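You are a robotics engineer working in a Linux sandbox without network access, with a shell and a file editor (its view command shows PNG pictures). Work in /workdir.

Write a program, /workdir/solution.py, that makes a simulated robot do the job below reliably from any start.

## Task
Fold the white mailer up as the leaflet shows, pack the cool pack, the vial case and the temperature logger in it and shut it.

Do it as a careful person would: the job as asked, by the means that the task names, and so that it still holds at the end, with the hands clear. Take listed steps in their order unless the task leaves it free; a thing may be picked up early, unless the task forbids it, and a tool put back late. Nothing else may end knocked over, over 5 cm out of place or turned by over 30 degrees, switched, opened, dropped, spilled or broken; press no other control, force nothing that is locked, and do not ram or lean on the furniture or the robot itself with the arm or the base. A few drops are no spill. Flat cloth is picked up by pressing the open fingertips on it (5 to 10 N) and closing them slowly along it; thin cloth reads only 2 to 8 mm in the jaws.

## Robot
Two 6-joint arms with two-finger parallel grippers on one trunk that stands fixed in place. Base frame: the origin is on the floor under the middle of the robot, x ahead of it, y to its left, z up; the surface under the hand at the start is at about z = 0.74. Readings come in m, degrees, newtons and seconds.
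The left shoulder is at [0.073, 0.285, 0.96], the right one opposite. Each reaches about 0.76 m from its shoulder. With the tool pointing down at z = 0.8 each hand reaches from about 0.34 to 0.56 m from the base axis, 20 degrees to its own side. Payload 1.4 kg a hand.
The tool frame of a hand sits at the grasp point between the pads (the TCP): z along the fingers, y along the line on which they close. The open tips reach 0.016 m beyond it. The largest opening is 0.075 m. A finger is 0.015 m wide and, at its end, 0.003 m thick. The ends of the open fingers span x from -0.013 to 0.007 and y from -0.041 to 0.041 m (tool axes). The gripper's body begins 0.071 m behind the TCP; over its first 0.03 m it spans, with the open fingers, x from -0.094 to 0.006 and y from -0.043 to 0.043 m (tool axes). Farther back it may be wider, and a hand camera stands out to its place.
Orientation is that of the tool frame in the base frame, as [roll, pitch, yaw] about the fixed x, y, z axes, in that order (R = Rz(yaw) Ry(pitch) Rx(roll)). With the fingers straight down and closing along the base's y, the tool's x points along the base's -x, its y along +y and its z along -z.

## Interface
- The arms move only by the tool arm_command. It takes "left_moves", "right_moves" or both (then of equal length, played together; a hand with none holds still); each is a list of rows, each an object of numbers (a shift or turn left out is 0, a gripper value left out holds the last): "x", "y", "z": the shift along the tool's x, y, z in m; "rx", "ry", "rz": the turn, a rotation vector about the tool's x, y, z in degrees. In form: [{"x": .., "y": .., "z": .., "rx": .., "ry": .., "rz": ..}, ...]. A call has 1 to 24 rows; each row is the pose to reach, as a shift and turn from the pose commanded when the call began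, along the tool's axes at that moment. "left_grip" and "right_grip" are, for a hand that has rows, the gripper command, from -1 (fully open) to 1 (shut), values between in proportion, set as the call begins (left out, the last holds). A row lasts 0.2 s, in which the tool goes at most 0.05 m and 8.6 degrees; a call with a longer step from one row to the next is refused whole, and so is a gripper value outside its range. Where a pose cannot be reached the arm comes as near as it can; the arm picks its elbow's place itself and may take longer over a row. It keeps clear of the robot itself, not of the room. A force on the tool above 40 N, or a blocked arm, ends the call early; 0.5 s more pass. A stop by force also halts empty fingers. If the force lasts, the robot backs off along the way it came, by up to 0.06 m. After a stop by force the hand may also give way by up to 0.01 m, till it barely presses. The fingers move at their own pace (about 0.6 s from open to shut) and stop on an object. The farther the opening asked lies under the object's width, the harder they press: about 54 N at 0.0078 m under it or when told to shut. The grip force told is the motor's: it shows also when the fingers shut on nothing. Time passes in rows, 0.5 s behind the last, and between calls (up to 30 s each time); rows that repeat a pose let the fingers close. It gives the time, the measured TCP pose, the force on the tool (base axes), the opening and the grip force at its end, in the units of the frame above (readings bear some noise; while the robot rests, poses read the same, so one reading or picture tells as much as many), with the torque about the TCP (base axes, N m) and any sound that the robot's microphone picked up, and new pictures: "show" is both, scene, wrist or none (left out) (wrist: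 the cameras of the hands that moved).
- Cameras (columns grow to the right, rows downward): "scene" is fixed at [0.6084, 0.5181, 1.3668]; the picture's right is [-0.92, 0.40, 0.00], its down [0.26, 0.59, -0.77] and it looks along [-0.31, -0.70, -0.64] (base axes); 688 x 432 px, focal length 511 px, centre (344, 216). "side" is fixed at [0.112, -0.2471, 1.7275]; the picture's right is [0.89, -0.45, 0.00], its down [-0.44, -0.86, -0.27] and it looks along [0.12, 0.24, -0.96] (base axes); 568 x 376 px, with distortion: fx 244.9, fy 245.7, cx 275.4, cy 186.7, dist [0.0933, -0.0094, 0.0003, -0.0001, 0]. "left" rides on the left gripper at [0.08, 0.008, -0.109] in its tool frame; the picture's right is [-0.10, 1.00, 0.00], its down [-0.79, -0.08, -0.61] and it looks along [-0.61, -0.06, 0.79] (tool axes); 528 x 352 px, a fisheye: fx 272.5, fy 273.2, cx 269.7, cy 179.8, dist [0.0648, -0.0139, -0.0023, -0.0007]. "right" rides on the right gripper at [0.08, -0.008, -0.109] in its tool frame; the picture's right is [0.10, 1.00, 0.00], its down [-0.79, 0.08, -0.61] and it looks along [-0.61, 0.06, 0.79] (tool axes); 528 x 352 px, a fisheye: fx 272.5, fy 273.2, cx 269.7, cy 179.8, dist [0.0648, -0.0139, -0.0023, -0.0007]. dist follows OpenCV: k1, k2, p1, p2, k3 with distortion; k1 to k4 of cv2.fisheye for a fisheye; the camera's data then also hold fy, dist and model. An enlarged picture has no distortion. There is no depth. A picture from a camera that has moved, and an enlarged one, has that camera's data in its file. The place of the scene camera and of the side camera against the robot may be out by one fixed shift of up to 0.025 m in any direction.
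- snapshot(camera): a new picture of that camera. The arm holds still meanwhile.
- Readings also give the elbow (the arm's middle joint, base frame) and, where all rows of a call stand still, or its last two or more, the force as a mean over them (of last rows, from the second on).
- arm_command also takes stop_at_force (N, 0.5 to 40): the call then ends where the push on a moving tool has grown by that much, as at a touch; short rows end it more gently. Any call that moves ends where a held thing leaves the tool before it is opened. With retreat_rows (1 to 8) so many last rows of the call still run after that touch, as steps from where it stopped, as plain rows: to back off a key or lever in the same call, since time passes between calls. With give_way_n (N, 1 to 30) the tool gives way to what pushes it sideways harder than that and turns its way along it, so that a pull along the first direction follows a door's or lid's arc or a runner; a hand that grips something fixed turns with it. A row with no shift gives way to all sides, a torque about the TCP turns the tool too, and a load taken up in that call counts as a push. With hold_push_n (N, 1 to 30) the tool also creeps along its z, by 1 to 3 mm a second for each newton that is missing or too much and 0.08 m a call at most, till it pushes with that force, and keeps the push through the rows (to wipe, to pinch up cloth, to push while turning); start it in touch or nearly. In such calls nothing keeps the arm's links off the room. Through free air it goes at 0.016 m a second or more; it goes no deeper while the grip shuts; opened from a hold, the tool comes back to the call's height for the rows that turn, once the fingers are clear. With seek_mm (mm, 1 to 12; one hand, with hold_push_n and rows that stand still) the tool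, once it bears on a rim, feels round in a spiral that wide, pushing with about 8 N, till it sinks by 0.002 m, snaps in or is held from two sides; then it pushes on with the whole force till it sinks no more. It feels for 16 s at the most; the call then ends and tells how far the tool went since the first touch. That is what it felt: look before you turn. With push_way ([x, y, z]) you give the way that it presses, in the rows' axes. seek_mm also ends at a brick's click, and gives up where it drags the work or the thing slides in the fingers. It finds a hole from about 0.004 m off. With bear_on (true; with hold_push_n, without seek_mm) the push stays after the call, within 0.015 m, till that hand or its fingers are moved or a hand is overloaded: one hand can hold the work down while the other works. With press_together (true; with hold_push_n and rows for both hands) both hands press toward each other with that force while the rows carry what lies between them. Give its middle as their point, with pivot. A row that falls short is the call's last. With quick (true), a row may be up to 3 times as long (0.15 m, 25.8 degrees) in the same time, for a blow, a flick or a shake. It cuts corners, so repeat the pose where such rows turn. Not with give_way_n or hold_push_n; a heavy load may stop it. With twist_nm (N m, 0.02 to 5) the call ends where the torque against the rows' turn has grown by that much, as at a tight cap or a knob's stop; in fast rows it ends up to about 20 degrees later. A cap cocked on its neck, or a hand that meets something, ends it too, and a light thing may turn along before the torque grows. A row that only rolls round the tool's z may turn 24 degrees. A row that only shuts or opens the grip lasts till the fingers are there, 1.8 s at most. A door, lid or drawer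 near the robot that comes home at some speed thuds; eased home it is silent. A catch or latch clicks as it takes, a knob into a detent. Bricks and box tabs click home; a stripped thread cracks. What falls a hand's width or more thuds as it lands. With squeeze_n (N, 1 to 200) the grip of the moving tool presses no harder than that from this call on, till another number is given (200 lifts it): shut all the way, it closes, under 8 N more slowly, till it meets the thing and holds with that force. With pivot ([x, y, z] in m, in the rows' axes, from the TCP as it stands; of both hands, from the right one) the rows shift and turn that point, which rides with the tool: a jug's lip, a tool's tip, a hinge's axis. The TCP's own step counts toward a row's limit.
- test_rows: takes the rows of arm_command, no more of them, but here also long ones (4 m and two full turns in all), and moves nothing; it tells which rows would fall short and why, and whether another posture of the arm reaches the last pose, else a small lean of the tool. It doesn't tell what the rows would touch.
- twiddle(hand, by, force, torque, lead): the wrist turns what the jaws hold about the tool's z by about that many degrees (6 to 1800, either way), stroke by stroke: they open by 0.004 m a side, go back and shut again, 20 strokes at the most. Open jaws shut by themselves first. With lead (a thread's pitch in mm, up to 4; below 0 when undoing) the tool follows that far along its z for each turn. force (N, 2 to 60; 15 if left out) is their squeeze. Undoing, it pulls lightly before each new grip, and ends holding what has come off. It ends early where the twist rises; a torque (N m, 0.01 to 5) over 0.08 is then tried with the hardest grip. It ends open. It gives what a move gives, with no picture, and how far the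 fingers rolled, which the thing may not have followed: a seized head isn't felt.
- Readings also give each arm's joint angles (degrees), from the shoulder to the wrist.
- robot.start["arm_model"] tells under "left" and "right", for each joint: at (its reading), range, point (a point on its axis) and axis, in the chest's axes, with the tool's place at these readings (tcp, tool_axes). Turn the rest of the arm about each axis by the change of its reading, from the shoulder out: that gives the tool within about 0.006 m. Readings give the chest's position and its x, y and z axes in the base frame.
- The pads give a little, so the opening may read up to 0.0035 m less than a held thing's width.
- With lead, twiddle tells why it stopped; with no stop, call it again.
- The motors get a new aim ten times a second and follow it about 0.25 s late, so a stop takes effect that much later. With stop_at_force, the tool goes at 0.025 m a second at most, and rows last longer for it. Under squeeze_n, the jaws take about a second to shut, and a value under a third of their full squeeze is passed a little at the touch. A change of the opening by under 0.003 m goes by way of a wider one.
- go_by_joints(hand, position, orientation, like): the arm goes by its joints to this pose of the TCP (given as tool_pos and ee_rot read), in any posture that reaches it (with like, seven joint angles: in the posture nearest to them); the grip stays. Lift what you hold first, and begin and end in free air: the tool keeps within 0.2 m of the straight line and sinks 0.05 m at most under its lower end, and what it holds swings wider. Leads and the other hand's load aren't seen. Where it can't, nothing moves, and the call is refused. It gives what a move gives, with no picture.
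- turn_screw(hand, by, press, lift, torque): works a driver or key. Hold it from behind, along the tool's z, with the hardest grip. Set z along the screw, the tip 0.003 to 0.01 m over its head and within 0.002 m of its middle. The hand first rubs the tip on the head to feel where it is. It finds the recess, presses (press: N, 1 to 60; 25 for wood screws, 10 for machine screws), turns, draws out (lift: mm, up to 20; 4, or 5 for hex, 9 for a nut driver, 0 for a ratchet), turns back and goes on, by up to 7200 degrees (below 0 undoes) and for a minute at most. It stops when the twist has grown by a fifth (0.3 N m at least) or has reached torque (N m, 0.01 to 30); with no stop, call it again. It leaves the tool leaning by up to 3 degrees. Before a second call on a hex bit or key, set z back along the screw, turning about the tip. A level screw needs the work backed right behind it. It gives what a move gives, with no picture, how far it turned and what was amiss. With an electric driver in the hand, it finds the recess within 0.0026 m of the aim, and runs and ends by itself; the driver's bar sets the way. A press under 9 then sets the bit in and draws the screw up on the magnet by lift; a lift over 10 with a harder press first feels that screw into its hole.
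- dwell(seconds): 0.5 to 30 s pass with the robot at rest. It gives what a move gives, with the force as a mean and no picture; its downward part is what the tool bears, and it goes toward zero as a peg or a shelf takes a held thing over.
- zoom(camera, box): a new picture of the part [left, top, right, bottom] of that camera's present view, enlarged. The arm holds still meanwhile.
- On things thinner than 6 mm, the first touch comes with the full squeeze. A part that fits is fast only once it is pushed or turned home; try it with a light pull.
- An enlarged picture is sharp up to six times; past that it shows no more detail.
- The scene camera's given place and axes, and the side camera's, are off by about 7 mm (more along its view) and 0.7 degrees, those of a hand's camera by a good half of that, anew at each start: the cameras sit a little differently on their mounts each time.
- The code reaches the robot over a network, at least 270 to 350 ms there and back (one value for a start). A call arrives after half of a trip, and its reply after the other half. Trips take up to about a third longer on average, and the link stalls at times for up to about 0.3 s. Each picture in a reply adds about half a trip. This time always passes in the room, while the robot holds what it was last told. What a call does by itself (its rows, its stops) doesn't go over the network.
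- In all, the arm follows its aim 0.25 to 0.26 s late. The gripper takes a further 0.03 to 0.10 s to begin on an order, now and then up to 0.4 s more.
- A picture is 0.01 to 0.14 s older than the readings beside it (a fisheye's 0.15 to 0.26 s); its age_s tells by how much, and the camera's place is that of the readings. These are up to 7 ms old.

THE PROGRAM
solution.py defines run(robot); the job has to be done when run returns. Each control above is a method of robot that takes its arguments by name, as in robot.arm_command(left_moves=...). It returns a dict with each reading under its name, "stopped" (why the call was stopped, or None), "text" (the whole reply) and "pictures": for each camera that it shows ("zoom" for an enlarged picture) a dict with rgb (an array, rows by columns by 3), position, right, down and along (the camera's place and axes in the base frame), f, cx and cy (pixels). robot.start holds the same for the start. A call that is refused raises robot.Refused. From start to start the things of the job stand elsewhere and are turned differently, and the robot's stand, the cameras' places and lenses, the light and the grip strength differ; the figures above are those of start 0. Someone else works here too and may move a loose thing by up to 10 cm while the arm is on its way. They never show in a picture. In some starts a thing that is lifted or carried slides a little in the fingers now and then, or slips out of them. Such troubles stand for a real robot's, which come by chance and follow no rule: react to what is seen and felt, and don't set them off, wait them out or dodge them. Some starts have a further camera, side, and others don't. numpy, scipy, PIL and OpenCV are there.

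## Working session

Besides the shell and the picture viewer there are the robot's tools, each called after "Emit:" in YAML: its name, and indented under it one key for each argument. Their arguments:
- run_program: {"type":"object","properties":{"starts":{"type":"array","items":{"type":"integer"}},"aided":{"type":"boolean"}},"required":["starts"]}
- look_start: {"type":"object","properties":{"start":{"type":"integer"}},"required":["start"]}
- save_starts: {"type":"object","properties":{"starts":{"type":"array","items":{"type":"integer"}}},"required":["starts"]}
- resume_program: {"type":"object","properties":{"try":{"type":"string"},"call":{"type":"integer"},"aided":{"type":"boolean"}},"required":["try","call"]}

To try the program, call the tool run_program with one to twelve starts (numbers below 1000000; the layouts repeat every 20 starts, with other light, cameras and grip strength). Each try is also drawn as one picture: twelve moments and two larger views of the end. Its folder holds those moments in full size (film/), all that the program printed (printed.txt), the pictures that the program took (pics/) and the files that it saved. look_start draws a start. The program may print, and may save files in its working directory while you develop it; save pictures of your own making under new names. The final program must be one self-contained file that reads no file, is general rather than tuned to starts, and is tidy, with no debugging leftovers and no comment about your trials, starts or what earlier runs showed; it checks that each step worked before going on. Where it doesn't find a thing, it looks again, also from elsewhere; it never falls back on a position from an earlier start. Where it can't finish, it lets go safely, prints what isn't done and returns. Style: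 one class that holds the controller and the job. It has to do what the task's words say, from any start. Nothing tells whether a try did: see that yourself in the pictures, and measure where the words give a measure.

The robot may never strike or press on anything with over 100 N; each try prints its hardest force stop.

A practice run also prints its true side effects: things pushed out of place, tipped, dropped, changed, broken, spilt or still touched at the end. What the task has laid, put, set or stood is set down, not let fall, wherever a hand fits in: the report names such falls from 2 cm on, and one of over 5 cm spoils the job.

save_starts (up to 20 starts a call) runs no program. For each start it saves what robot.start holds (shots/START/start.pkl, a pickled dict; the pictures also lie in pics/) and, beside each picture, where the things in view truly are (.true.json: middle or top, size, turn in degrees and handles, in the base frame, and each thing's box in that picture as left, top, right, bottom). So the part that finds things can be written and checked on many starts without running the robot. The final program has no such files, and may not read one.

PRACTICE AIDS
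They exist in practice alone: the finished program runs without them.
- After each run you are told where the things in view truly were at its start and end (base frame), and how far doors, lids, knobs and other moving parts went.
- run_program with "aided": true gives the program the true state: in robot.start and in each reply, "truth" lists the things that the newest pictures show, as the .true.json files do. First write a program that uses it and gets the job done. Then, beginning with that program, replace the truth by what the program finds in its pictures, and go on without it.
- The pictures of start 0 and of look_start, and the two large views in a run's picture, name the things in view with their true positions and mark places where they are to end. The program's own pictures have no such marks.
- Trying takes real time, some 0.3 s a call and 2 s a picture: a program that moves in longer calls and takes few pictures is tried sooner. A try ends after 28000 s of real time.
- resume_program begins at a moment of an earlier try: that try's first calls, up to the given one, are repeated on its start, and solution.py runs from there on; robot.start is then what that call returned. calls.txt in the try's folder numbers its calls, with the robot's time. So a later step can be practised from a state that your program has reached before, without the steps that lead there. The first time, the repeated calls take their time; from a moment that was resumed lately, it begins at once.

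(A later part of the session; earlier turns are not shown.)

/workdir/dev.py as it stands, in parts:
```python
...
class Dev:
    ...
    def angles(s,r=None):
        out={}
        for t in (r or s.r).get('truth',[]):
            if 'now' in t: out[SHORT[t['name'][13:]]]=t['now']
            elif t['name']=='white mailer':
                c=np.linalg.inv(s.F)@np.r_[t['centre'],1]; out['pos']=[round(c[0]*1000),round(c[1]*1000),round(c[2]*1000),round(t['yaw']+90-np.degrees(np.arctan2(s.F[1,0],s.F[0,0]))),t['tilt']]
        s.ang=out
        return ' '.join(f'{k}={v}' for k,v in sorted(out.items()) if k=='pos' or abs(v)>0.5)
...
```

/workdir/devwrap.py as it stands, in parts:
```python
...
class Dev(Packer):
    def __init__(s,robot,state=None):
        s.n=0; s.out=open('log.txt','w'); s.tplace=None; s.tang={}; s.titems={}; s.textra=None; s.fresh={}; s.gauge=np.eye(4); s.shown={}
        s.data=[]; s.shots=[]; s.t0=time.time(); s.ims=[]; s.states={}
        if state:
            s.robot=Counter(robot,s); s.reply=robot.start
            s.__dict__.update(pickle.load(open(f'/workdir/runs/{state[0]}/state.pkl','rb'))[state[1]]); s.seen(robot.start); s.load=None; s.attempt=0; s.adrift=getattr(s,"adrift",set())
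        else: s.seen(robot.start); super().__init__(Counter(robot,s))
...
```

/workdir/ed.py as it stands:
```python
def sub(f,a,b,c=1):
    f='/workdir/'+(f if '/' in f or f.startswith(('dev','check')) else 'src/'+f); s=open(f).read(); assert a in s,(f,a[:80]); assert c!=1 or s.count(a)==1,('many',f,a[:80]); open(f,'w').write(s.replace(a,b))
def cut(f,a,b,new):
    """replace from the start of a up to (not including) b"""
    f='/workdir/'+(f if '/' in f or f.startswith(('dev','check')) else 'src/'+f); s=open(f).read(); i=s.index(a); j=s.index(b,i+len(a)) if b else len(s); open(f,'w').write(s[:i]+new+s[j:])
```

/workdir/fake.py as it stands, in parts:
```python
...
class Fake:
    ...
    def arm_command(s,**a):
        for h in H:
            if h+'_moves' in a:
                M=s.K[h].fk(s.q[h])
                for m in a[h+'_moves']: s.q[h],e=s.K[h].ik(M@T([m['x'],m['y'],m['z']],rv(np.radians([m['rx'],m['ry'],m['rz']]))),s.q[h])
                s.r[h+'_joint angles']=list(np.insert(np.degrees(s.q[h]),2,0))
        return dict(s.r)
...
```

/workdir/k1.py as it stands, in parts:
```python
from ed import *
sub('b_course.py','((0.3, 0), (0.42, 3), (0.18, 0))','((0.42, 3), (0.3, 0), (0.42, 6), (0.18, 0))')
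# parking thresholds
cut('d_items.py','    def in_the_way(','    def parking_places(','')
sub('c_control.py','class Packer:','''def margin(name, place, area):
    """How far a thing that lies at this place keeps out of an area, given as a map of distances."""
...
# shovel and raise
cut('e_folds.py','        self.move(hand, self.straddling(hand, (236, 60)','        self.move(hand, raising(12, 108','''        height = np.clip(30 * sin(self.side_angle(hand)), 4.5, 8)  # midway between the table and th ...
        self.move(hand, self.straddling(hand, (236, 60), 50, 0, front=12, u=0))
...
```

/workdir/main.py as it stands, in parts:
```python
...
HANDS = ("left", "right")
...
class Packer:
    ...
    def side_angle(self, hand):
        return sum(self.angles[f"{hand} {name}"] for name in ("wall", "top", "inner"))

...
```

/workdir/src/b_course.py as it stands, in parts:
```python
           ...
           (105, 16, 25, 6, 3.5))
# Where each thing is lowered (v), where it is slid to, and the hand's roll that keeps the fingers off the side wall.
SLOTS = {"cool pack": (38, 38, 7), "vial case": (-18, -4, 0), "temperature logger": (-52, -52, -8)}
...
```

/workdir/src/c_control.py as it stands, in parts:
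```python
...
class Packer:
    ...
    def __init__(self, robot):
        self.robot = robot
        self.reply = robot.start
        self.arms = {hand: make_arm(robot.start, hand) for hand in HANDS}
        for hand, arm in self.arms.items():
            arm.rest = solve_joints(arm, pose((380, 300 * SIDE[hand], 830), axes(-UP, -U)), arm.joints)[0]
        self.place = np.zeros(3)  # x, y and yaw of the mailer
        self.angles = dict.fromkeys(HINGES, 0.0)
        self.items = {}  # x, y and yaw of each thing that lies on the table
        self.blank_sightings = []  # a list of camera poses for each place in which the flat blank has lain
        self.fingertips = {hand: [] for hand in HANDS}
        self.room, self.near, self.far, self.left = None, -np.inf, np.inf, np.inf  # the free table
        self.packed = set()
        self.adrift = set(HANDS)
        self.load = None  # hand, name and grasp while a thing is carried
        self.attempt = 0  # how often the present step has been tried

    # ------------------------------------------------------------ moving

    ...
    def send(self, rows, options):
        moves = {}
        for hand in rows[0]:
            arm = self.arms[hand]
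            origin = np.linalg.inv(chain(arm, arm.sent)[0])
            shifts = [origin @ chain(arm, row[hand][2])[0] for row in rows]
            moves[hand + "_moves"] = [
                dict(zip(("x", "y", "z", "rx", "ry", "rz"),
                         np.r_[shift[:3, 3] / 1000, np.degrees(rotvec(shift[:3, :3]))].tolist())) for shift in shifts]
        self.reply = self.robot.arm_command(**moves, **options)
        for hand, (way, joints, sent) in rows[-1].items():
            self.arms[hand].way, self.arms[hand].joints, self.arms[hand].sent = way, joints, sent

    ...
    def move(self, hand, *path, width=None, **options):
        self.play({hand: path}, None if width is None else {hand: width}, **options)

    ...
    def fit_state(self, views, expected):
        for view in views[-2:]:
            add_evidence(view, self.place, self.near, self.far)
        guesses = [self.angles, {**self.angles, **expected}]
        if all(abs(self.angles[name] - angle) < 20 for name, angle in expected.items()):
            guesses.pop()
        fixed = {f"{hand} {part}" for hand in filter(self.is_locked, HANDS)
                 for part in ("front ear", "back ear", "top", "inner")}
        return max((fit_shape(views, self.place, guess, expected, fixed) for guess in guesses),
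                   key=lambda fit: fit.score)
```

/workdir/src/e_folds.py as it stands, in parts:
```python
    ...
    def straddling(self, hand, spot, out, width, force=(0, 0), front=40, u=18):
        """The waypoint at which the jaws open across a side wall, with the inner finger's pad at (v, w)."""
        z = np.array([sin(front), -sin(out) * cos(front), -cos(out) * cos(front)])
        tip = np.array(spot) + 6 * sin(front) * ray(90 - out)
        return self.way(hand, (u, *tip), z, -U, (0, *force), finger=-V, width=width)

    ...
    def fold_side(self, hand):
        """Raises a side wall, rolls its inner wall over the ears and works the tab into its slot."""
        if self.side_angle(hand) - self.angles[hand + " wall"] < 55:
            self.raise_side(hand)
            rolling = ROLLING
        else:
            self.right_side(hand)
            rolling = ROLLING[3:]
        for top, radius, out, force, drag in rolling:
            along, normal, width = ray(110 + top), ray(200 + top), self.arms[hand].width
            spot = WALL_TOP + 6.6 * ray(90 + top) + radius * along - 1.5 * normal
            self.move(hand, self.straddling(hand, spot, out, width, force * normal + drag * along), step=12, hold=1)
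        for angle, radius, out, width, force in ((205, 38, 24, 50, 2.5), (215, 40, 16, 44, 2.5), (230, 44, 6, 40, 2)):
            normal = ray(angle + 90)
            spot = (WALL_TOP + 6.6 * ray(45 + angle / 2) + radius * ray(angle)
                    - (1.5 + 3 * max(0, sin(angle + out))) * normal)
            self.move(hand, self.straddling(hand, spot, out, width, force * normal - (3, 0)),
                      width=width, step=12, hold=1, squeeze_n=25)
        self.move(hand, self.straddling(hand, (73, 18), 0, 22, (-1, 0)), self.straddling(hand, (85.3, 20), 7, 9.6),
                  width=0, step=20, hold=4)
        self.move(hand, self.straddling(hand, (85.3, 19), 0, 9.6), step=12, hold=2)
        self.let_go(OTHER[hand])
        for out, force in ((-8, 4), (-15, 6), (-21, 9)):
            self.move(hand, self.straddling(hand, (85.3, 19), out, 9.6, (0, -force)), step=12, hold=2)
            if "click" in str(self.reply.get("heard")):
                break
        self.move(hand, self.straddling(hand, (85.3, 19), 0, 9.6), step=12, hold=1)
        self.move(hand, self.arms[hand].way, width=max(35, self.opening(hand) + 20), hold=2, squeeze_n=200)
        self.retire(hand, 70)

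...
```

View /workdir/runs/059_start15/film.png

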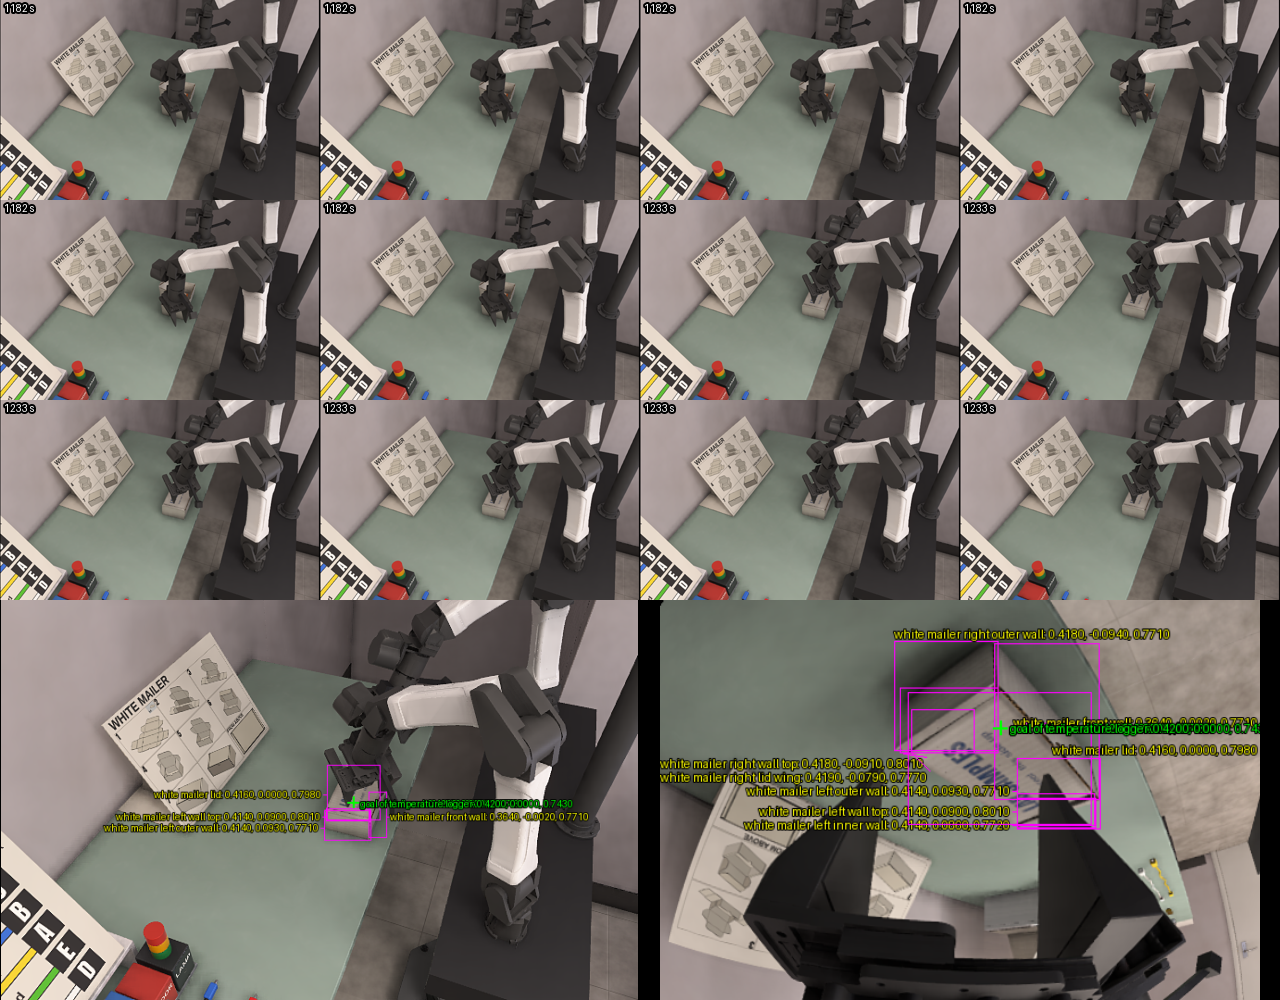

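```bash
cd /workdir && cat q10.py; grep -n "look \[" runs/058_start2/log.txt | cut -c1-250 | tail -12; grep -n "heard" runs/058_start*/log.txt | sed 's/ r \[.*|/ |/; s/ l \[.*|/ |/' | cut -c1-200
```

```text
# replay fit_state on logged looks
import sys,pickle,time,numpy as np
import main; from main import *
from devwrap import AB
np.set_printoptions(precision=1,suppress=True,linewidth=200)
def looks(run):
    S=pickle.load(open(f'runs/{run}/shots.pkl','rb'))
    for i,s in enumerate(S):
        if 'expected' in s: yield s,S[i-1:i+1]
def replay(run,sel=None,near=165,far=550):
    for s,pair in looks(run):
        if sel and s['n'] not in sel: continue
        p=Packer.__new__(Packer); p.place=s['place'].copy(); p.angles=dict(s['angles']); p.near=near; p.far=far
        views=[make_view(x['picture'],x['hand'],x['joints'],x['camera']) for x in pair]
        t=time.time(); f=p.fit_state(views,s['expected']); M=s['gauge']@on_table(s['tplace']); tp=np.r_[M[:2,3],np.degrees(np.arctan2(M[1,0],M[0,0]))]
        bad=[f"{AB[n]}={f.angles[n]:.0f}/{s['tang'].get(n,0):.0f}{'' if n in s['fresh'] else '?'}" for n in HINGES if abs(f.angles[n]-s['tang'].get(n,0))>3]
        print(run,s['n'],f.place-tp,f'sh {f.share:.2f} {time.time()-t:.0f}s',*bad,[AB.get(n,n) for n in f.amiss],flush=True)
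        yield s,views,f
if __name__=='__main__':
    for r in replay(sys.argv[1],eval(sys.argv[2]) if len(sys.argv)>2 else None,290,730): pass
199:  look [403.  -31.3  -0.1] err [-0.1  0.2  0.1] sh 0.82 13s F=88 B=35 Lfe=-36 Li=11 Rfe=-37 Rw=13 Ri=17 amiss ['Lfe']
207:  look [394.5 -36.5   0.5] err [ 0.1 -0.3  0.1] sh 0.81 0s F=88 B=34 Lfe=-36 Li=12 Rfe=-37 Rw=13 Ri=17
238:  look [395.9 -37.3   0.6] err [-0.3 -0.2  0.2] sh 0.81 7s F=80 B=93 lid=-3 Lfe=-37 Lbe=-35 Li=11 Rfe=-36 Rbe=-35 Rw=12/9 Ri=17
285:  look [390.5 -25.6  -6.4] err [-0.1  0.   0.2] sh 0.74 8s F=80 B=78 lid=-2 Lfe=-37 Lbe=-35 Li=11 Rfe=69 Rbe=93 Rw=13 Ri=17 amiss ['Rfe']
293:  look [395.8 -35.1  -1.2] err [-0.   0.7 -0.1] sh 0.76 2s F=81 B=79 lid=-2 Lfe=-38 Lbe=-35 Li=11 Rfe=68 Rbe=93 Rw=12 Ri=17 amiss ['Lfe']
313:  look [396.8 -36.6  -1.3] err [-0.1  0.2 -0.2] sh 0.79 5s F=81 B=79 lid=-2 Lfe=-37 Lbe=-36 Li=11 Rfe=83 Rbe=93 Rw=12 Ri=17
359:  look [397.8 -36.4  -1.2] err [-0.4  0.4  0.2] sh 0.77 5s F=89 B=85 lid=-2 Lfe=86 Lbe=87 Li=11 Rfe=84 Rbe=93/89 Rw=12 Ri=17
405:  look [401.4 -40.   -1.9] err [-0.9 -0.3  0.2] sh 0.69 32s F=89 B=84 lid=-2 Lfe=110/89 Lbe=87 Lo=89 Lt=89/84 Li=56/96 Rfe=83 Rbe=89 Rw=13 Ri=17 amiss ['Lo', 'Li']
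438:  look [409.1 -42.1  -2.2] err [-0.3  0.5 -0.2] sh 0.73 8s F=91 B=88 lid=-2 Lfe=111/89 Lbe=92/89 Lo=90 Lt=89/85 Li=56/94 Rfe=84 Rbe=89 Rw=10 Ri=17 amiss ['Lbe', 'Lo', 'Lt', 'Li']
446:  look [401.  -40.8  -0.9] err [-0.3 -0.1 -0. ] sh 0.70 3s F=91 B=88 lid=-2 Lfe=111/89 Lbe=92/89 Lo=89 Lt=90/85 Li=57/94 Rfe=84 Rbe=88 Rw=10 Ri=17 amiss ['B', 'Lo', 'Lt']
473:  look [403.6 -40.4  -1.8] err [-0.2  0.4  0.2] sh 0.67 7s F=91 B=88 lid=-2 Lfe=111/89 Lbe=92/89 Lo=89 Lt=90/87 Li=56/92 Rfe=83 Rbe=87 Rw=10 Ri=17 amiss ['Lo', 'Lt', 'Li']
500:  look [403.3 -42.2  -2.4] err [-0.6  0.6 -0.4] sh 0.68 10s F=91 B=88 lid=-2 Lfe=111/89 Lbe=92/89 Lo=89 Lt=92/88 Li=54/91 Rfe=83 Rbe=86 Rw=11 Ri=17 amiss ['Lo', 'Li']
runs/058_start0/log.txt:442:366 fold_side:1576 | Li=100 Lt=81 dp[  6.3 -36.5  -0.1] heard: click
runs/058_start0/log.txt:478:400 fold_side:1576 | Ri=100 Rt=81 dp[ 7.8 33.2  1.9] heard: click
runs/058_start1/log.txt:344:292 fold_side:1576 | Li=98 Lt=82 dp[ 15.4 -33.6   0.1] heard: click
runs/058_start1/log.txt:414:356 fold_side:1576 | Ri=101 Rt=79 dp[ 8.5 19.7  0.9] heard: click
runs/058_start2/log.txt:400:337 fold_side:1576 | Li=94 Lt=86 dp[  9.6 -32.3  -0.7] heard: click
runs/058_start3/log.txt:347:292 fold_side:1576 | Li=96 Lt=84 dp[ 12.  -32.6  -0.2] heard: click
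runs/058_start3/log.txt:381:324 fold_side:1576 | Ri=100 Rt=80 dp[ 7.3 21.1  2. ] heard: click
runs/058_start4/log.txt:343:290 fold_side:1576 | Li=100 Lt=81 dp[  7.8 -25.1  -1. ] heard: click
runs/058_start4/log.txt:419:360 fold_side:1576 | Ri=94 Rt=87 dp[13.2 31.6 -0.2] heard: click
runs/058_start9/log.txt:338:285 fold_side:1576 | Li=97 Lt=84 dp[  8.6 -33.5  -1.1] heard: click
runs/058_start9/log.txt:384:327 fold_side:1576 | Ri=94 Rt=86 dp[ 8.8 31.   0.3] heard: click
```

Emit:
resume_program:
  try: "058_start4"
  call: 466
  aided: true

```text
start 4: the program ran to its end; ended at 1152 s after 28 calls; force stops 0; side effects: none; picture: runs/060_start4/film.png
truly, at the start (base frame, m): white mailer middle [0.292, 0.051, 0.741], turned -78.0 degrees; cool pack middle [0.415, 0.298, 0.748], turned 109.0 degrees; white mailer inside top [0.296, 0.052, 0.743], turned -78.0 degrees; vial case middle [0.453, -0.26, 0.749], turned -10.0 degrees; temperature logger middle [0.519, -0.137, 0.748], turned -74.0 degrees; white mailer left back ear middle [0.345, 0.178, 0.741], turned to 0.0 degrees (shut 90.0, open 0.0); white mailer left lid wing middle [0.426, 0.187, 0.741], turned to 0.0 degrees (shut 90.0, open 0.0); white mailer back wall middle [0.371, 0.069, 0.741], turned to -0.0 degrees (shut 90.0, open 0.0); white mailer left outer wall middle [0.265, 0.171, 0.741], turned to -0.0 degrees (shut 90.0, open 0.0); white mailer lid middle [0.448, 0.085, 0.741], turned to -0.0 degrees (shut 90.0, open 0.0); white mailer left wall top middle [0.258, 0.204, 0.741], turned to -0.0 degrees (shut 90.0, open 0.0); white mailer left inner wall middle [0.252, 0.235, 0.741], turned to -0.0 degrees (shut 90.0, open 0.0); white mailer tuck flap middle [0.522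, 0.102, 0.741], turned to -0.0 degrees (shut 90.0, open 0.0); white mailer left front ear middle [0.19, 0.144, 0.741], turned to -0.0 degrees (shut 90.0, open 0.0); white mailer front wall middle [0.213, 0.034, 0.741], turned to 0.0 degrees (shut 90.0, open 0.0); white mailer right back ear middle [0.393, -0.042, 0.741], turned to 0.0 degrees (shut 90.0, open 0.0)
truly, at the end (base frame, m): white mailer middle [0.406, 0.007, 0.741], turned -88.0 degrees; cool pack middle [0.397, 0.043, 0.751], turned 91.0 degrees; white mailer inside top [0.41, 0.007, 0.743], turned -88.0 degrees; vial case middle [0.404, -0.015, 0.752], turned -83.0 degrees; temperature logger middle [0.409, -0.043, 0.757], turned -2.0 degrees; white mailer right wall top middle [0.409, -0.083, 0.801], turned to 84.4 degrees (shut 90.0, open 0.0); white mailer left wall top middle [0.402, 0.097, 0.801], turned to 87.9 degrees (shut 90.0, open 0.0); white mailer right front ear middle [0.38, -0.085, 0.77], turned to 89.4 degrees (shut 90.0, open 0.0); white mailer left front ear middle [0.373, 0.096, 0.77], turned to 89.4 degrees (shut 90.0, open 0.0); white mailer right lid wing middle [0.41, -0.076, 0.777], turned to 89.0 degrees (shut 90.0, open 0.0); white mailer left lid wing middle [0.403, 0.089, 0.777], turned to 89.1 degrees (shut 90.0, open 0.0); white mailer right outer wall middle [0.409, -0.087, 0.771], turned to 89.5 degrees (shut 90.0, open 0.0); white mailer right inner wall middle [0.409, -0.08, 0.772], turned to 94.9 degrees (shut 90.0, open 0.0); white mailer left outer wall middle [0.402, 0.1, 0.771], turned to 89.5 degrees (shut 90.0, open 0.0); white mailer left inner wall middle [0.402, 0.093, 0.772], turned to 91.4 degrees (shut 90.0, open 0.0); white mailer left back ear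 middle [0.43, 0.098, 0.769], turned to 89.5 degrees (shut 90.0, open 0.0)
truly, parts that move: white mailer left back ear turns from 90 (shut) to 0 (open) degrees: 0 at the start, -65.7 to 169 on the way, 89.5 at the end; white mailer left lid wing turns from 90 (shut) to 0 (open) degrees: 0 at the start, 0 to 172 on the way, 89.1 at the end; white mailer back wall turns from 90 (shut) to 0 (open) degrees: -0 at the start, -0.1 to 159.3 on the way, 91.3 at the end; white mailer left outer wall turns from 90 (shut) to 0 (open) degrees: -0 at the start, -0.2 to 90.5 on the way, 89.5 at the end; white mailer lid turns from 90 (shut) to 0 (open) degrees: -0 at the start, -16.2 to 91.4 on the way, 91.3 at the end; white mailer left wall top turns from 90 (shut) to 0 (open) degrees: -0 at the start, -0 to 94.1 on the way, 87.9 at the end; white mailer left inner wall turns from 90 (shut) to 0 (open) degrees: -0 at the start, -0.1 to 107.3 on the way, 91.4 at the end; white mailer tuck flap turns from 90 (shut) to 0 (open) degrees: -0 at the start, -5 to 125.1 on the way, 88.3 at the end
```

```bash
cd /workdir; tail -32 runs/060_start4/log.txt | cut -c1-200; cat q7.py | head -40
```

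```text
468 bear:1313 l [-20.1  90.8  83.3] e[-0.1  0.8  3.3] w24 |  
469 bear:1314 l [-19.8  90.8  75.9] e[0.2 0.8 3.9] w24 |  
470 bear:1314 l [-20.   90.8  72.9] e[0.1 1.4 4. ] w24 |  
471 bear:1314 l [-19.9  90.1  71.7] e[0.2 1.4 3.6] w24 |  
472 bear:1315 l [-19.3  90.6  66.3] e[0.7 0.6 4.3] w24 |  
473 bear:1316 l [-21.9  89.5  64.3] e[-1.9 -0.5  2.3] F[  0.   -1.5 -20. ] w26 g7 |  
474 shut_lid:1662 (l e[-1.2 -0.7  2.9] f[-0.6  1.  20.7]) r [ 56.7  11.1 211.8] e[1.4 1.1 2.3] w50 |  
475 shut_lid:1669 r [ 38.7  -4.3 191.7] e[5.6 3.7 3.9] F[ 0.1  0.  -0.6] w50 | tuck=54 lid=1 
476 shut_lid:1669 r [ -1.6  -5.5 172.2] e[-7.3  2.5 -5. ] F[-1.4 -0.  -1.8] w50 | tuck=68 lid=8 B=91 
477 shut_lid:1669 r [-11.2  -5.2 162.2] e[3.3 2.8 0.7] F[-0.2  0.  -1.5] w50 | tuck=75 lid=13 
478 shut_lid:1669 r [-25.9  -4.8 144.4] e[3.  3.2 0.5] F[ 0.1  0.  -2.4] w50 | tuck=85 lid=23 
479 shut_lid:1669 r [-37.6  -3.8 127.5] e[-0.6  4.2 -1.3] F[ 0.5 -0.  -2.8] w50 | tuck=89 lid=33 
480 shut_lid:1669 r [-42.6  -3.2 112.8] e[-2.2  4.8 -2.3] F[ 1.5  0.  -3. ] w41 | tuck=95 Lw=88 lid=40 
481 shut_lid:1669 r [-39.4  -1.3 104.7] e[-0.   6.7  1.6] F[ 2.6 -0.  -2.8] w41 | tuck=105 lid=43 
482 shut_lid:1669 r [-36.5  -2.3 100. ] e[1.1 5.7 4.9] F[ 2.6  0.  -3.4] w41 | tuck=111 lid=44 
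483 shut_lid:1669 r [-31.8  -3.1  94.3] e[5.7 4.9 3.9] F[ 2.4  0.  -4.6] w41 | tuck=121 
484 shut_lid:1669 r [-33.1  -4.9  84.9] e[6.3 3.1 0.8] F[ 1.8  0.  -5.2] w41 | tuck=125 lid=52 
485 shut_lid:1669 r [-34.7  -5.8  78.3] e[6.1 2.2 0.6] F[ 1.  -0.  -5.2] w41 g2 | lid=56 
486 shut_lid:1669 r [-36.   -6.1  70.4] e[5.9 1.9 0.9] F[ 0.7 -0.  -5. ] w41 g4 | tuck=124 lid=62 
487 shut_lid:1676 r [-3.1 -7.2 85. ] e[4.2 0.8 1.2] F[-1.5 -0.  -4.3] w47 g5 | tuck=108 lid=68 
488 shut_lid:1676 r [-4.1 -6.7 79.5] e[4.6 1.3 0.7] F[-1.1 -0.  -4.4] w55 | tuck=102 lid=74 
489 shut_lid:1676 r [-4.3 -6.7 72.5] e[ 5.3  1.3 -1.1] F[-0.8  0.  -4.9] w64 | tuck=98 lid=80 
490 shut_lid:1676 r [-4.4 -6.1 61.8] e[ 6.3  1.9 -2.1] F[-0.  0. -7.] w72 | lid=91 F=89 tuck=88 
491 shut_lid:1676 r [-4.4 -6.8 61.2] e[ 6.2  1.2 -2.6] F[ -0.  -0. -12.] w72 |  
492 retire:1380 r [-69.7 249.3 148.3] e[ 0.3 -0.7 -1.7] w72 |  
493 retire:1380 l [-66.6 249.6 149. ] e[ 3.4 -0.4 -1. ] w24 |  
494 look:1027 l [-42.1 119.  149.3] e[-1.8  3.8  0. ] w75 r [-47.9 113.  147.3] e[-0.5  0.6 -2. ] w75 |  
  look [400.8   2.9   1.7] err [-1.1  0.3 -0.1] sh 0.57 10s F=89 B=90 lid=89 tuck=85/88? Lfe=90 Lbe=90 Lw=87 Lo=92 Lt=87 Li=98/91 Rfe=90 Rbe=90 Rw=87 Ro=90 Rt=88/84 Ri=98/95 amiss ['lid', 'Lbe', 'Lo']
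== 494 look t=1151.8 real=62
== 494 shut t=1151.8 real=62
== 494 end t=1151.8 real=62
== 494 end t=1151.8 real=62
import pickle,sys,time,numpy as np,cv2
from devwrap import *
def edge_map(view):
    logs=np.log(view.rgb); chans=(logs[...,0]/0.035,(logs[...,1]-logs[...,0])/0.016)
    G=[np.stack([cv2.Sobel(c,cv2.CV_32F,*o,scale=1/8) for o in ((1,0),(0,1))],-1) for c in chans]
    out=[]
    for a in np.arange(0,180,15):
        t,n=ray(a).astype(np.float32),ray(a+90).astype(np.float32)
        line=np.zeros((7,7),np.float32); 
        for s in np.linspace(-3,3,13): line[int(round(3+s*t[1])),int(round(3+s*t[0]))]+=1/13
        across=np.sqrt(sum(cv2.filter2D(g@n,-1,line)**2 for g in G)); along=np.sqrt(sum(cv2.filter2D(g@t,-1,line)**2 for g in G))
        e=np.clip(across-2*along,0,None); e=e*e/(1+e*e)
        out.append((cv2.GaussianBlur(e,(0,0),0.7)-0.2)*view.usable)
    return np.stack(out,-1)
def prepare(view,place,near,far):
    view.edges=edge_map(view)
    px=grid(np.arange(4,528,7),np.arange(4,352,7)); spots=on_level(view,px,0); eye=view.camera[:3,3]
    lines=sight_lines(view,px)@view.camera[:3,:3].T
    c=apply(on_table(place),(40,0,40))-eye; close=np.linalg.norm(np.cross(lines,c),axis=1)<260
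    lab=view.card[px[:,1],px[:,0]]; backed=(spots[:,0]>near+10)&(spots[:,0]<far-10)&(np.abs(spots[:,1]-place[1])<300)
    lab=np.where(backed,lab,np.minimum(lab,0)); k=close&(np.abs(lab)>0.3)
    view.probes=eye+100*lines[k]; view.labels=lab[k]
def agreement(views,place,angles,parts=False):
    frames=panel_frames(angles); box=on_table(place); e=r=0
    for view in views:
        shown,flat=visible_rim(view,view.camera,place,frames)
        here,along=(rim_pixels(view,view.camera,place,frames,RIM.panel[shown],(flat+s)[shown]) for s in (0,5*np.cross(RIM.normal,UP)))
        run=along-here; b=np.round(np.degrees(np.arctan2(run[:,1],run[:,0]))/15).astype(int)%12
        c=np.clip(np.round(here),0,[527,351]).astype(int)
        e+=view.edges[c[:,1],c[:,0],b]@np.linalg.norm(run,axis=1)
        r+=np.isfinite(first_hit(frames,unapply(box,view.camera[:3,3]),unapply(box,view.probes)))@view.labels
    return (e,r) if parts else e+2*r
def draw(view,place,angles,cam=None,z=2):
    cam=view.camera if cam is None else cam
    im=cv2.resize(np.clip(view.rgb[...,::-1],0,255).astype(np.uint8),None,fx=z,fy=z,interpolation=cv2.INTER_CUBIC); fr=panel_frames(angles)
    shown,flat=visible_rim(view,cam,place,fr)
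    for p,c in zip(rim_pixels(view,cam,place,fr,RIM.panel,flat)[shown],RIM.cut[shown]): cv2.circle(im,tuple(np.round((p+0.5)*z-0.5).astype(int)),1,(0,0,255) if c else (255,0,0),-1)
    return im
def looks(run):
    S=[s for s in pickle.load(open(f'runs/{run}/shots.pkl','rb')) if s['who'].startswith('look')]; St=pickle.load(open(f'runs/{run}/state.pkl','rb'))
```

```bash
cd /workdir && python - <<'E'
from ed import *
sub('c_control.py','''        self.attempt = 0  # how often the present step has been tried
''','''        self.attempt = 0  # how often the present step has been tried
        self.clicked = False  # whether a tab was heard to go home
''')
sub('c_control.py','''        self.reply = self.robot.arm_command(**moves, **options)
''','''        self.reply = self.robot.arm_command(**moves, **options)
        self.clicked |= "click" in str(self.reply.get("heard"))
''')
sub('e_folds.py','''        if self.side_angle(hand) - self.angles[hand + " wall"] < 55:
''','''        self.clicked = False
        if self.side_angle(hand) - self.angles[hand + " wall"] < 55:
''')
sub('e_folds.py','''            self.move(hand, self.straddling(hand, (85.3, 19), out, 9.6, (0, -force)), step=12, hold=2)
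            if "click" in str(self.reply.get("heard")):
                break
''','''            if not self.clicked:
                self.move(hand, self.straddling(hand, (85.3, 19), out, 9.6, (0, -force)), step=12, hold=2)
        if self.clicked:  # the next look checks that the wall stays up
            self.angles.update({f"{hand} {part}": angle for part, angle in LOCKED_SIDE.items()})
''')
sub('b_course.py','''# Where each thing is lowered''','''LOCKED_SIDE = {"wall": 89.5, "top": 86.0, "inner": 94.0, "front ear": 89.5, "back ear": 89.5}
# Where each thing is lowered''')
sub('c_control.py','''        fixed = {f"{hand} {part}" for hand in filter(self.is_locked, HANDS)
                 for part in ("front ear", "back ear", "top", "inner")}
''','''        fixed = {f"{hand} {part}" for hand in filter(self.is_locked, HANDS) for part in LOCKED_SIDE if part != "wall"}
''')
E
sed -i 's/s.attempt=0; s.adrift/s.attempt=0; s.clicked=False; s.adrift/' devwrap.py
./build.sh; python -c "import main"; cat check.py | head -30; nproc; free -g
```

```text
# dry run of the steps: joint limits, gaps, room needed
import sys,pickle,inspect,numpy as np,cv2
import main; from main import *
import body,kin
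ST=pickle.load(open('/workdir/shots/9/start.pkl','rb')); KK={h:kin.Kin(ST['arm_model'][h]) for h in HANDS}
DIST=[cv2.distanceTransform((RASTER!=i).astype(np.uint8),cv2.DIST_L2,5) for i in range(len(PANELS))]
def card_gap(S,box,angles,skip=()):
    P=unapply(box,S[:,:3]); best=(999,'',0)
    for i,(n,F) in enumerate(zip(PANELS,panel_frames(angles))):
        if n in skip: continue
        p=unapply(F,P); c=np.clip(np.round(p[:,:2]+300),0,599).astype(int)
        d=np.hypot(DIST[i][c[:,1],c[:,0]]+np.linalg.norm(p[:,:2]+300-c,axis=1)*(np.abs(p[:,:2]).max(1)>299),p[:,2]-1.5)-1.5-S[:,3]
        best=min(best,(d.min(),n,int(d.argmin())))
    return best
class R: start=ST; Refused=KeyError
class Dry(Packer):
    def __init__(s,place,angles):
        super().__init__(R); s.place=np.array(place,float); s.angles.update(angles); s.reply=dict(ST); s.reply.update(stopped=None,text=''); s.rec={}; s.far=900; s.left=600; s.near=100; s.on=False
        for h in HANDS: s.move(h,s.aimed(h,*LOOKOUTS[0][:2]))
        s.on=True
    def note(s,k,v,info=''):
        if k not in s.rec or v<s.rec[k][0]:
            fr=[f for f in inspect.stack(0)[2:12] if f.filename.endswith('main.py') and f.function not in('play','move','settle','take_views','<genexpr>','bear','retire','ease_back','push_round','hold_flat','hold_floor')]
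            s.rec[k]=(v,f'{fr[0].function}:{fr[0].lineno}' if fr else '',info)
    def measured(s,hand):
        w=s.arms[hand].way; f=np.linalg.norm(w.force)
        return pose(-w.force/f*(4 if f<20 and s.lagging() else 0))@w.pose if f else w.pose
    def lagging(s): return any(f.function=='push_round' for f in inspect.stack(0)[1:5])
    def opening(s,h): return max(s.arms[h].width,getattr(s,'held',0))
    def send(s,rows,options):
2
               total        used        free      shared  buff/cache   available
Mem:               3           0           3           0           0           3
Swap:              0           0           0
```

Emit:
run_program:
  starts: [5,6,7,8,10,11,12,13,14,16,17,18]
  aided: true

```text
start 5: the program ran to its end; ended at 1219 s after 486 calls; force stops 1, the hardest at 40 N; side effects: none; picture: runs/061_start5/film.png
truly, at the start (base frame, m): white mailer middle [0.264, 0.006, 0.741], turned -86.0 degrees; cool pack middle [0.531, 0.292, 0.748], turned -148.0 degrees; white mailer inside top [0.268, 0.006, 0.743], turned -86.0 degrees; vial case middle [0.401, -0.163, 0.749], turned 44.0 degrees; temperature logger middle [0.294, -0.334, 0.748], turned -3.0 degrees; white mailer right inner wall middle [0.278, -0.182, 0.741], turned to -0.0 degrees (shut 90.0, open 0.0); white mailer right wall top middle [0.275, -0.15, 0.741], turned to -0.0 degrees (shut 90.0, open 0.0); white mailer right back ear middle [0.352, -0.101, 0.741], turned to 0.0 degrees (shut 90.0, open 0.0); white mailer right outer wall middle [0.273, -0.117, 0.741], turned to -0.0 degrees (shut 90.0, open 0.0); white mailer right lid wing middle [0.432, -0.086, 0.741], turned to 0.0 degrees (shut 90.0, open 0.0); white mailer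 left outer wall middle [0.255, 0.128, 0.741], turned to -0.0 degrees (shut 90.0, open 0.0); white mailer left wall top middle [0.253, 0.161, 0.741], turned to -0.0 degrees (shut 90.0, open 0.0); white mailer left back ear middle [0.335, 0.124, 0.741], turned to 0.0 degrees (shut 90.0, open 0.0); white mailer left front ear middle [0.176, 0.112, 0.741], turned to -0.0 degrees (shut 90.0, open 0.0); white mailer back wall middle [0.345, 0.012, 0.741], turned to -0.0 degrees (shut 90.0, open 0.0); white mailer left inner wall middle [0.25, 0.193, 0.741], turned to -0.0 degrees (shut 90.0, open 0.0)
truly, at the end (base frame, m): white mailer middle [0.414, 0.001, 0.741], turned -89.0 degrees; cool pack middle [0.411, 0.048, 0.751], turned 91.0 degrees; white mailer inside top [0.418, 0.001, 0.743], turned -89.0 degrees; vial case middle [0.415, -0.005, 0.752], turned -89.0 degrees; white mailer left wall top middle [0.412, 0.091, 0.801], turned to 81.5 degrees (shut 90.0, open 0.0); white mailer right wall top middle [0.416, -0.089, 0.801], turned to 81.0 degrees (shut 90.0, open 0.0); white mailer left front ear middle [0.383, 0.09, 0.77], turned to 89.4 degrees (shut 90.0, open 0.0); white mailer right front ear middle [0.386, -0.09, 0.77], turned to 89.4 degrees (shut 90.0, open 0.0); white mailer left lid wing middle [0.414, 0.083, 0.777], turned to 89.0 degrees (shut 90.0, open 0.0); white mailer right lid wing middle [0.417, -0.081, 0.777], turned to 89.3 degrees (shut 90.0, open 0.0); white mailer left inner wall middle [0.413, 0.087, 0.773], turned to 97.7 degrees (shut 90.0, open 0.0); white mailer left outer wall middle [0.412, 0.094, 0.771], turned to 89.6 degrees (shut 90.0, open 0.0); white mailer right inner wall middle [0.416, -0.086, 0.773], turned to 98.2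 degrees (shut 90.0, open 0.0); white mailer right outer wall middle [0.416, -0.093, 0.771], turned to 89.6 degrees (shut 90.0, open 0.0); white mailer lid middle [0.414, 0.001, 0.798], turned to 91.3 degrees (shut 90.0, open 0.0); white mailer front wall middle [0.362, 0.0, 0.771], turned to 89.1 degrees (shut 90.0, open 0.0)
truly, parts that move: white mailer right inner wall turns from 90 (shut) to 0 (open) degrees: -0 at the start, -0.1 to 110 on the way, 98.2 at the end; white mailer right wall top turns from 90 (shut) to 0 (open) degrees: -0 at the start, -0 to 91.6 on the way, 81 at the end; white mailer right back ear turns from 90 (shut) to 0 (open) degrees: 0 at the start, -64.8 to 157.6 on the way, 89.5 at the end; white mailer right outer wall turns from 90 (shut) to 0 (open) degrees: -0 at the start, -1.1 to 90.5 on the way, 89.6 at the end; white mailer right lid wing turns from 90 (shut) to 0 (open) degrees: 0 at the start, 0 to 163.5 on the way, 89.3 at the end; white mailer left outer wall turns from 90 (shut) to 0 (open) degrees: -0 at the start, -0.1 to 90.5 on the way, 89.6 at the end; white mailer left wall top turns from 90 (shut) to 0 (open) degrees: -0 at the start, -0 to 87.8 on the way, 81.5 at the end; white mailer left back ear turns from 90 (shut) to 0 (open) degrees: 0 at the start, -64.8 to 172 on the way, 89.5 at the end
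Trying again for a lifted left side: stopped in row 6 (left hand): the force on the tool passed its limit at 40 N (the readings are from after the stop); the commanded pose is now the measured one
Trying again for a packed temperature logger: stopped in row 2 (right hand): the held thing left the tool; the commanded pose is now the measured one

start 6: the program ran to its end; ended at 1246 s after 533 calls; force stops 0; side effects: none; picture: runs/061_start6/film.png
truly, at the start (base frame, m): white mailer middle [0.377, 0.053, 0.741], turned -105.0 degrees; cool pack middle [0.417, 0.419, 0.748], turned -11.0 degrees; white mailer inside top [0.381, 0.052, 0.743], turned -105.0 degrees; vial case middle [0.556, -0.183, 0.749], turned -130.0 degrees; temperature logger middle [0.43, -0.269, 0.748], turned -24.0 degrees; white mailer right wall top middle [0.337, -0.098, 0.741], turned to -0.0 degrees (shut 90.0, open 0.0); white mailer right inner wall middle [0.329, -0.129, 0.741], turned to -0.0 degrees (shut 90.0, open 0.0); white mailer right outer wall middle [0.346, -0.066, 0.741], turned to -0.0 degrees (shut 90.0, open 0.0); white mailer right front ear middle [0.271, -0.036, 0.741], turned to -0.0 degrees (shut 90.0, open 0.0); white mailer right back ear middle [0.425, -0.077, 0.741], turned to 0.0 degrees (shut 90.0, open 0.0); white mailer front wall middle [0.299, 0.073, 0.741], turned to 0.0 degrees (shut 90.0, open 0.0); white mailer left front ear middle [0.329, 0.182, 0.741], turned to -0.0 degrees (shut 90.0, open 0.0); white mailer right lid wing middle [0.506, -0.089, 0.741], turned to 0.0 degrees (shut 90.0, open 0.0); white mailer back wall middle [0.456, 0.032, 0.741], turned to -0.0 degrees (shut 90.0, open 0.0); white mailer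 left outer wall middle [0.409, 0.171, 0.741], turned to -0.0 degrees (shut 90.0, open 0.0); white mailer left wall top middle [0.417, 0.203, 0.741], turned to -0.0 degrees (shut 90.0, open 0.0)
truly, at the end (base frame, m): white mailer middle [0.409, -0.006, 0.741], turned -93.0 degrees; cool pack middle [0.409, 0.04, 0.751], turned -95.0 degrees; white mailer inside top [0.413, -0.007, 0.743], turned -93.0 degrees; vial case middle [0.409, -0.013, 0.752], turned -93.0 degrees; temperature logger middle [0.406, -0.059, 0.751], turned -93.0 degrees; white mailer right wall top middle [0.404, -0.097, 0.801], turned to 81.1 degrees (shut 90.0, open 0.0); white mailer left wall top middle [0.413, 0.084, 0.8], turned to 94.8 degrees (shut 90.0, open 0.0); white mailer left front ear middle [0.384, 0.085, 0.77], turned to 89.4 degrees (shut 90.0, open 0.0); white mailer right lid wing middle [0.406, -0.087, 0.777], turned to 94.1 degrees (shut 90.0, open 0.0); white mailer left lid wing middle [0.414, 0.076, 0.777], turned to 89.0 degrees (shut 90.0, open 0.0); white mailer right outer wall middle [0.404, -0.1, 0.771], turned to 89.6 degrees (shut 90.0, open 0.0); white mailer right inner wall middle [0.404, -0.093, 0.773], turned to 98.1 degrees (shut 90.0, open 0.0); white mailer left outer wall middle [0.413, 0.087, 0.771], turned to 89.6 degrees (shut 90.0, open 0.0); white mailer left inner wall middle [0.413, 0.08, 0.771], turned to 84.5 degrees (shut 90.0, open 0.0); white mailer right back ear middle [0.432, -0.098, 0.769], turned to 89.5 degrees (shut 90.0, open 0.0); white mailer left back ear middle [0.442, 0.082, 0.769], turned to 89.5 degrees (shut 90.0, open 0.0)
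truly, parts that move: white mailer right wall top turns from 90 (shut) to 0 (open) degrees: -0 at the start, -0 to 94 on the way, 81.1 at the end; white mailer right inner wall turns from 90 (shut) to 0 (open) degrees: -0 at the start, -0.1 to 110.4 on the way, 98.1 at the end; white mailer right outer wall turns from 90 (shut) to 0 (open) degrees: -0 at the start, -0.9 to 90.5 on the way, 89.6 at the end; white mailer right front ear turns from 90 (shut) to 0 (open) degrees: -0 at the start, -76.1 to 162.1 on the way, 89.4 at the end; white mailer right back ear turns from 90 (shut) to 0 (open) degrees: 0 at the start, -54.6 to 161.5 on the way, 89.5 at the end; white mailer front wall turns from 90 (shut) to 0 (open) degrees: 0 at the start, 0 to 160.7 on the way, 89.1 at the end; white mailer left front ear turns from 90 (shut) to 0 (open) degrees: -0 at the start, -76.1 to 164.2 on the way, 89.4 at the end; white mailer right lid wing turns from 90 (shut) to 0 (open) degrees: 0 at the start, 0 to 172 on the way, 94.1 at the end

start 7: the program ran to its end; ended at 1417 s after 603 calls; force stops 3, the hardest at 40 N; side effects: none; picture: runs/061_start7/film.png
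truly, at the start (base frame, m): white mailer middle [0.306, -0.063, 0.741], turned -103.0 degrees; cool pack middle [0.474, 0.174, 0.748], turned 70.0 degrees; white mailer inside top [0.309, -0.064, 0.743], turned -103.0 degrees; vial case middle [0.292, -0.341, 0.749], turned 153.0 degrees; temperature logger middle [0.458, -0.302, 0.748], turned 48.0 degrees; white mailer left front ear middle [0.253, 0.064, 0.741], turned to -0.0 degrees (shut 90.0, open 0.0); white mailer left outer wall middle [0.332, 0.057, 0.741], turned to -0.0 degrees (shut 90.0, open 0.0); white mailer left wall top middle [0.34, 0.089, 0.741], turned to -0.0 degrees (shut 90.0, open 0.0); white mailer left inner wall middle [0.347, 0.12, 0.741], turned to -0.0 degrees (shut 90.0, open 0.0); white mailer front wall middle [0.227, -0.046, 0.741], turned to 0.0 degrees (shut 90.0, open 0.0); white mailer left back ear middle [0.408, 0.029, 0.741], turned to 0.0 degrees (shut 90.0, open 0.0); white mailer back wall middle [0.385, -0.081, 0.741], turned to -0.0 degrees (shut 90.0, open 0.0); white mailer right inner wall middle [0.264, -0.247, 0.741], turned to -0.0 degrees (shut 90.0, open 0.0); white mailer right wall top middle [0.271, -0.215, 0.741], turned to -0.0 degrees (shut 90.0, open 0.0); white mailer right outer wall middle [0.279, -0.183, 0.741], turned to -0.0 degrees (shut 90.0, open 0.0); white mailer right back ear middle [0.358, -0.19, 0.741], turned to 0.0 degrees (shut 90.0, open 0.0)
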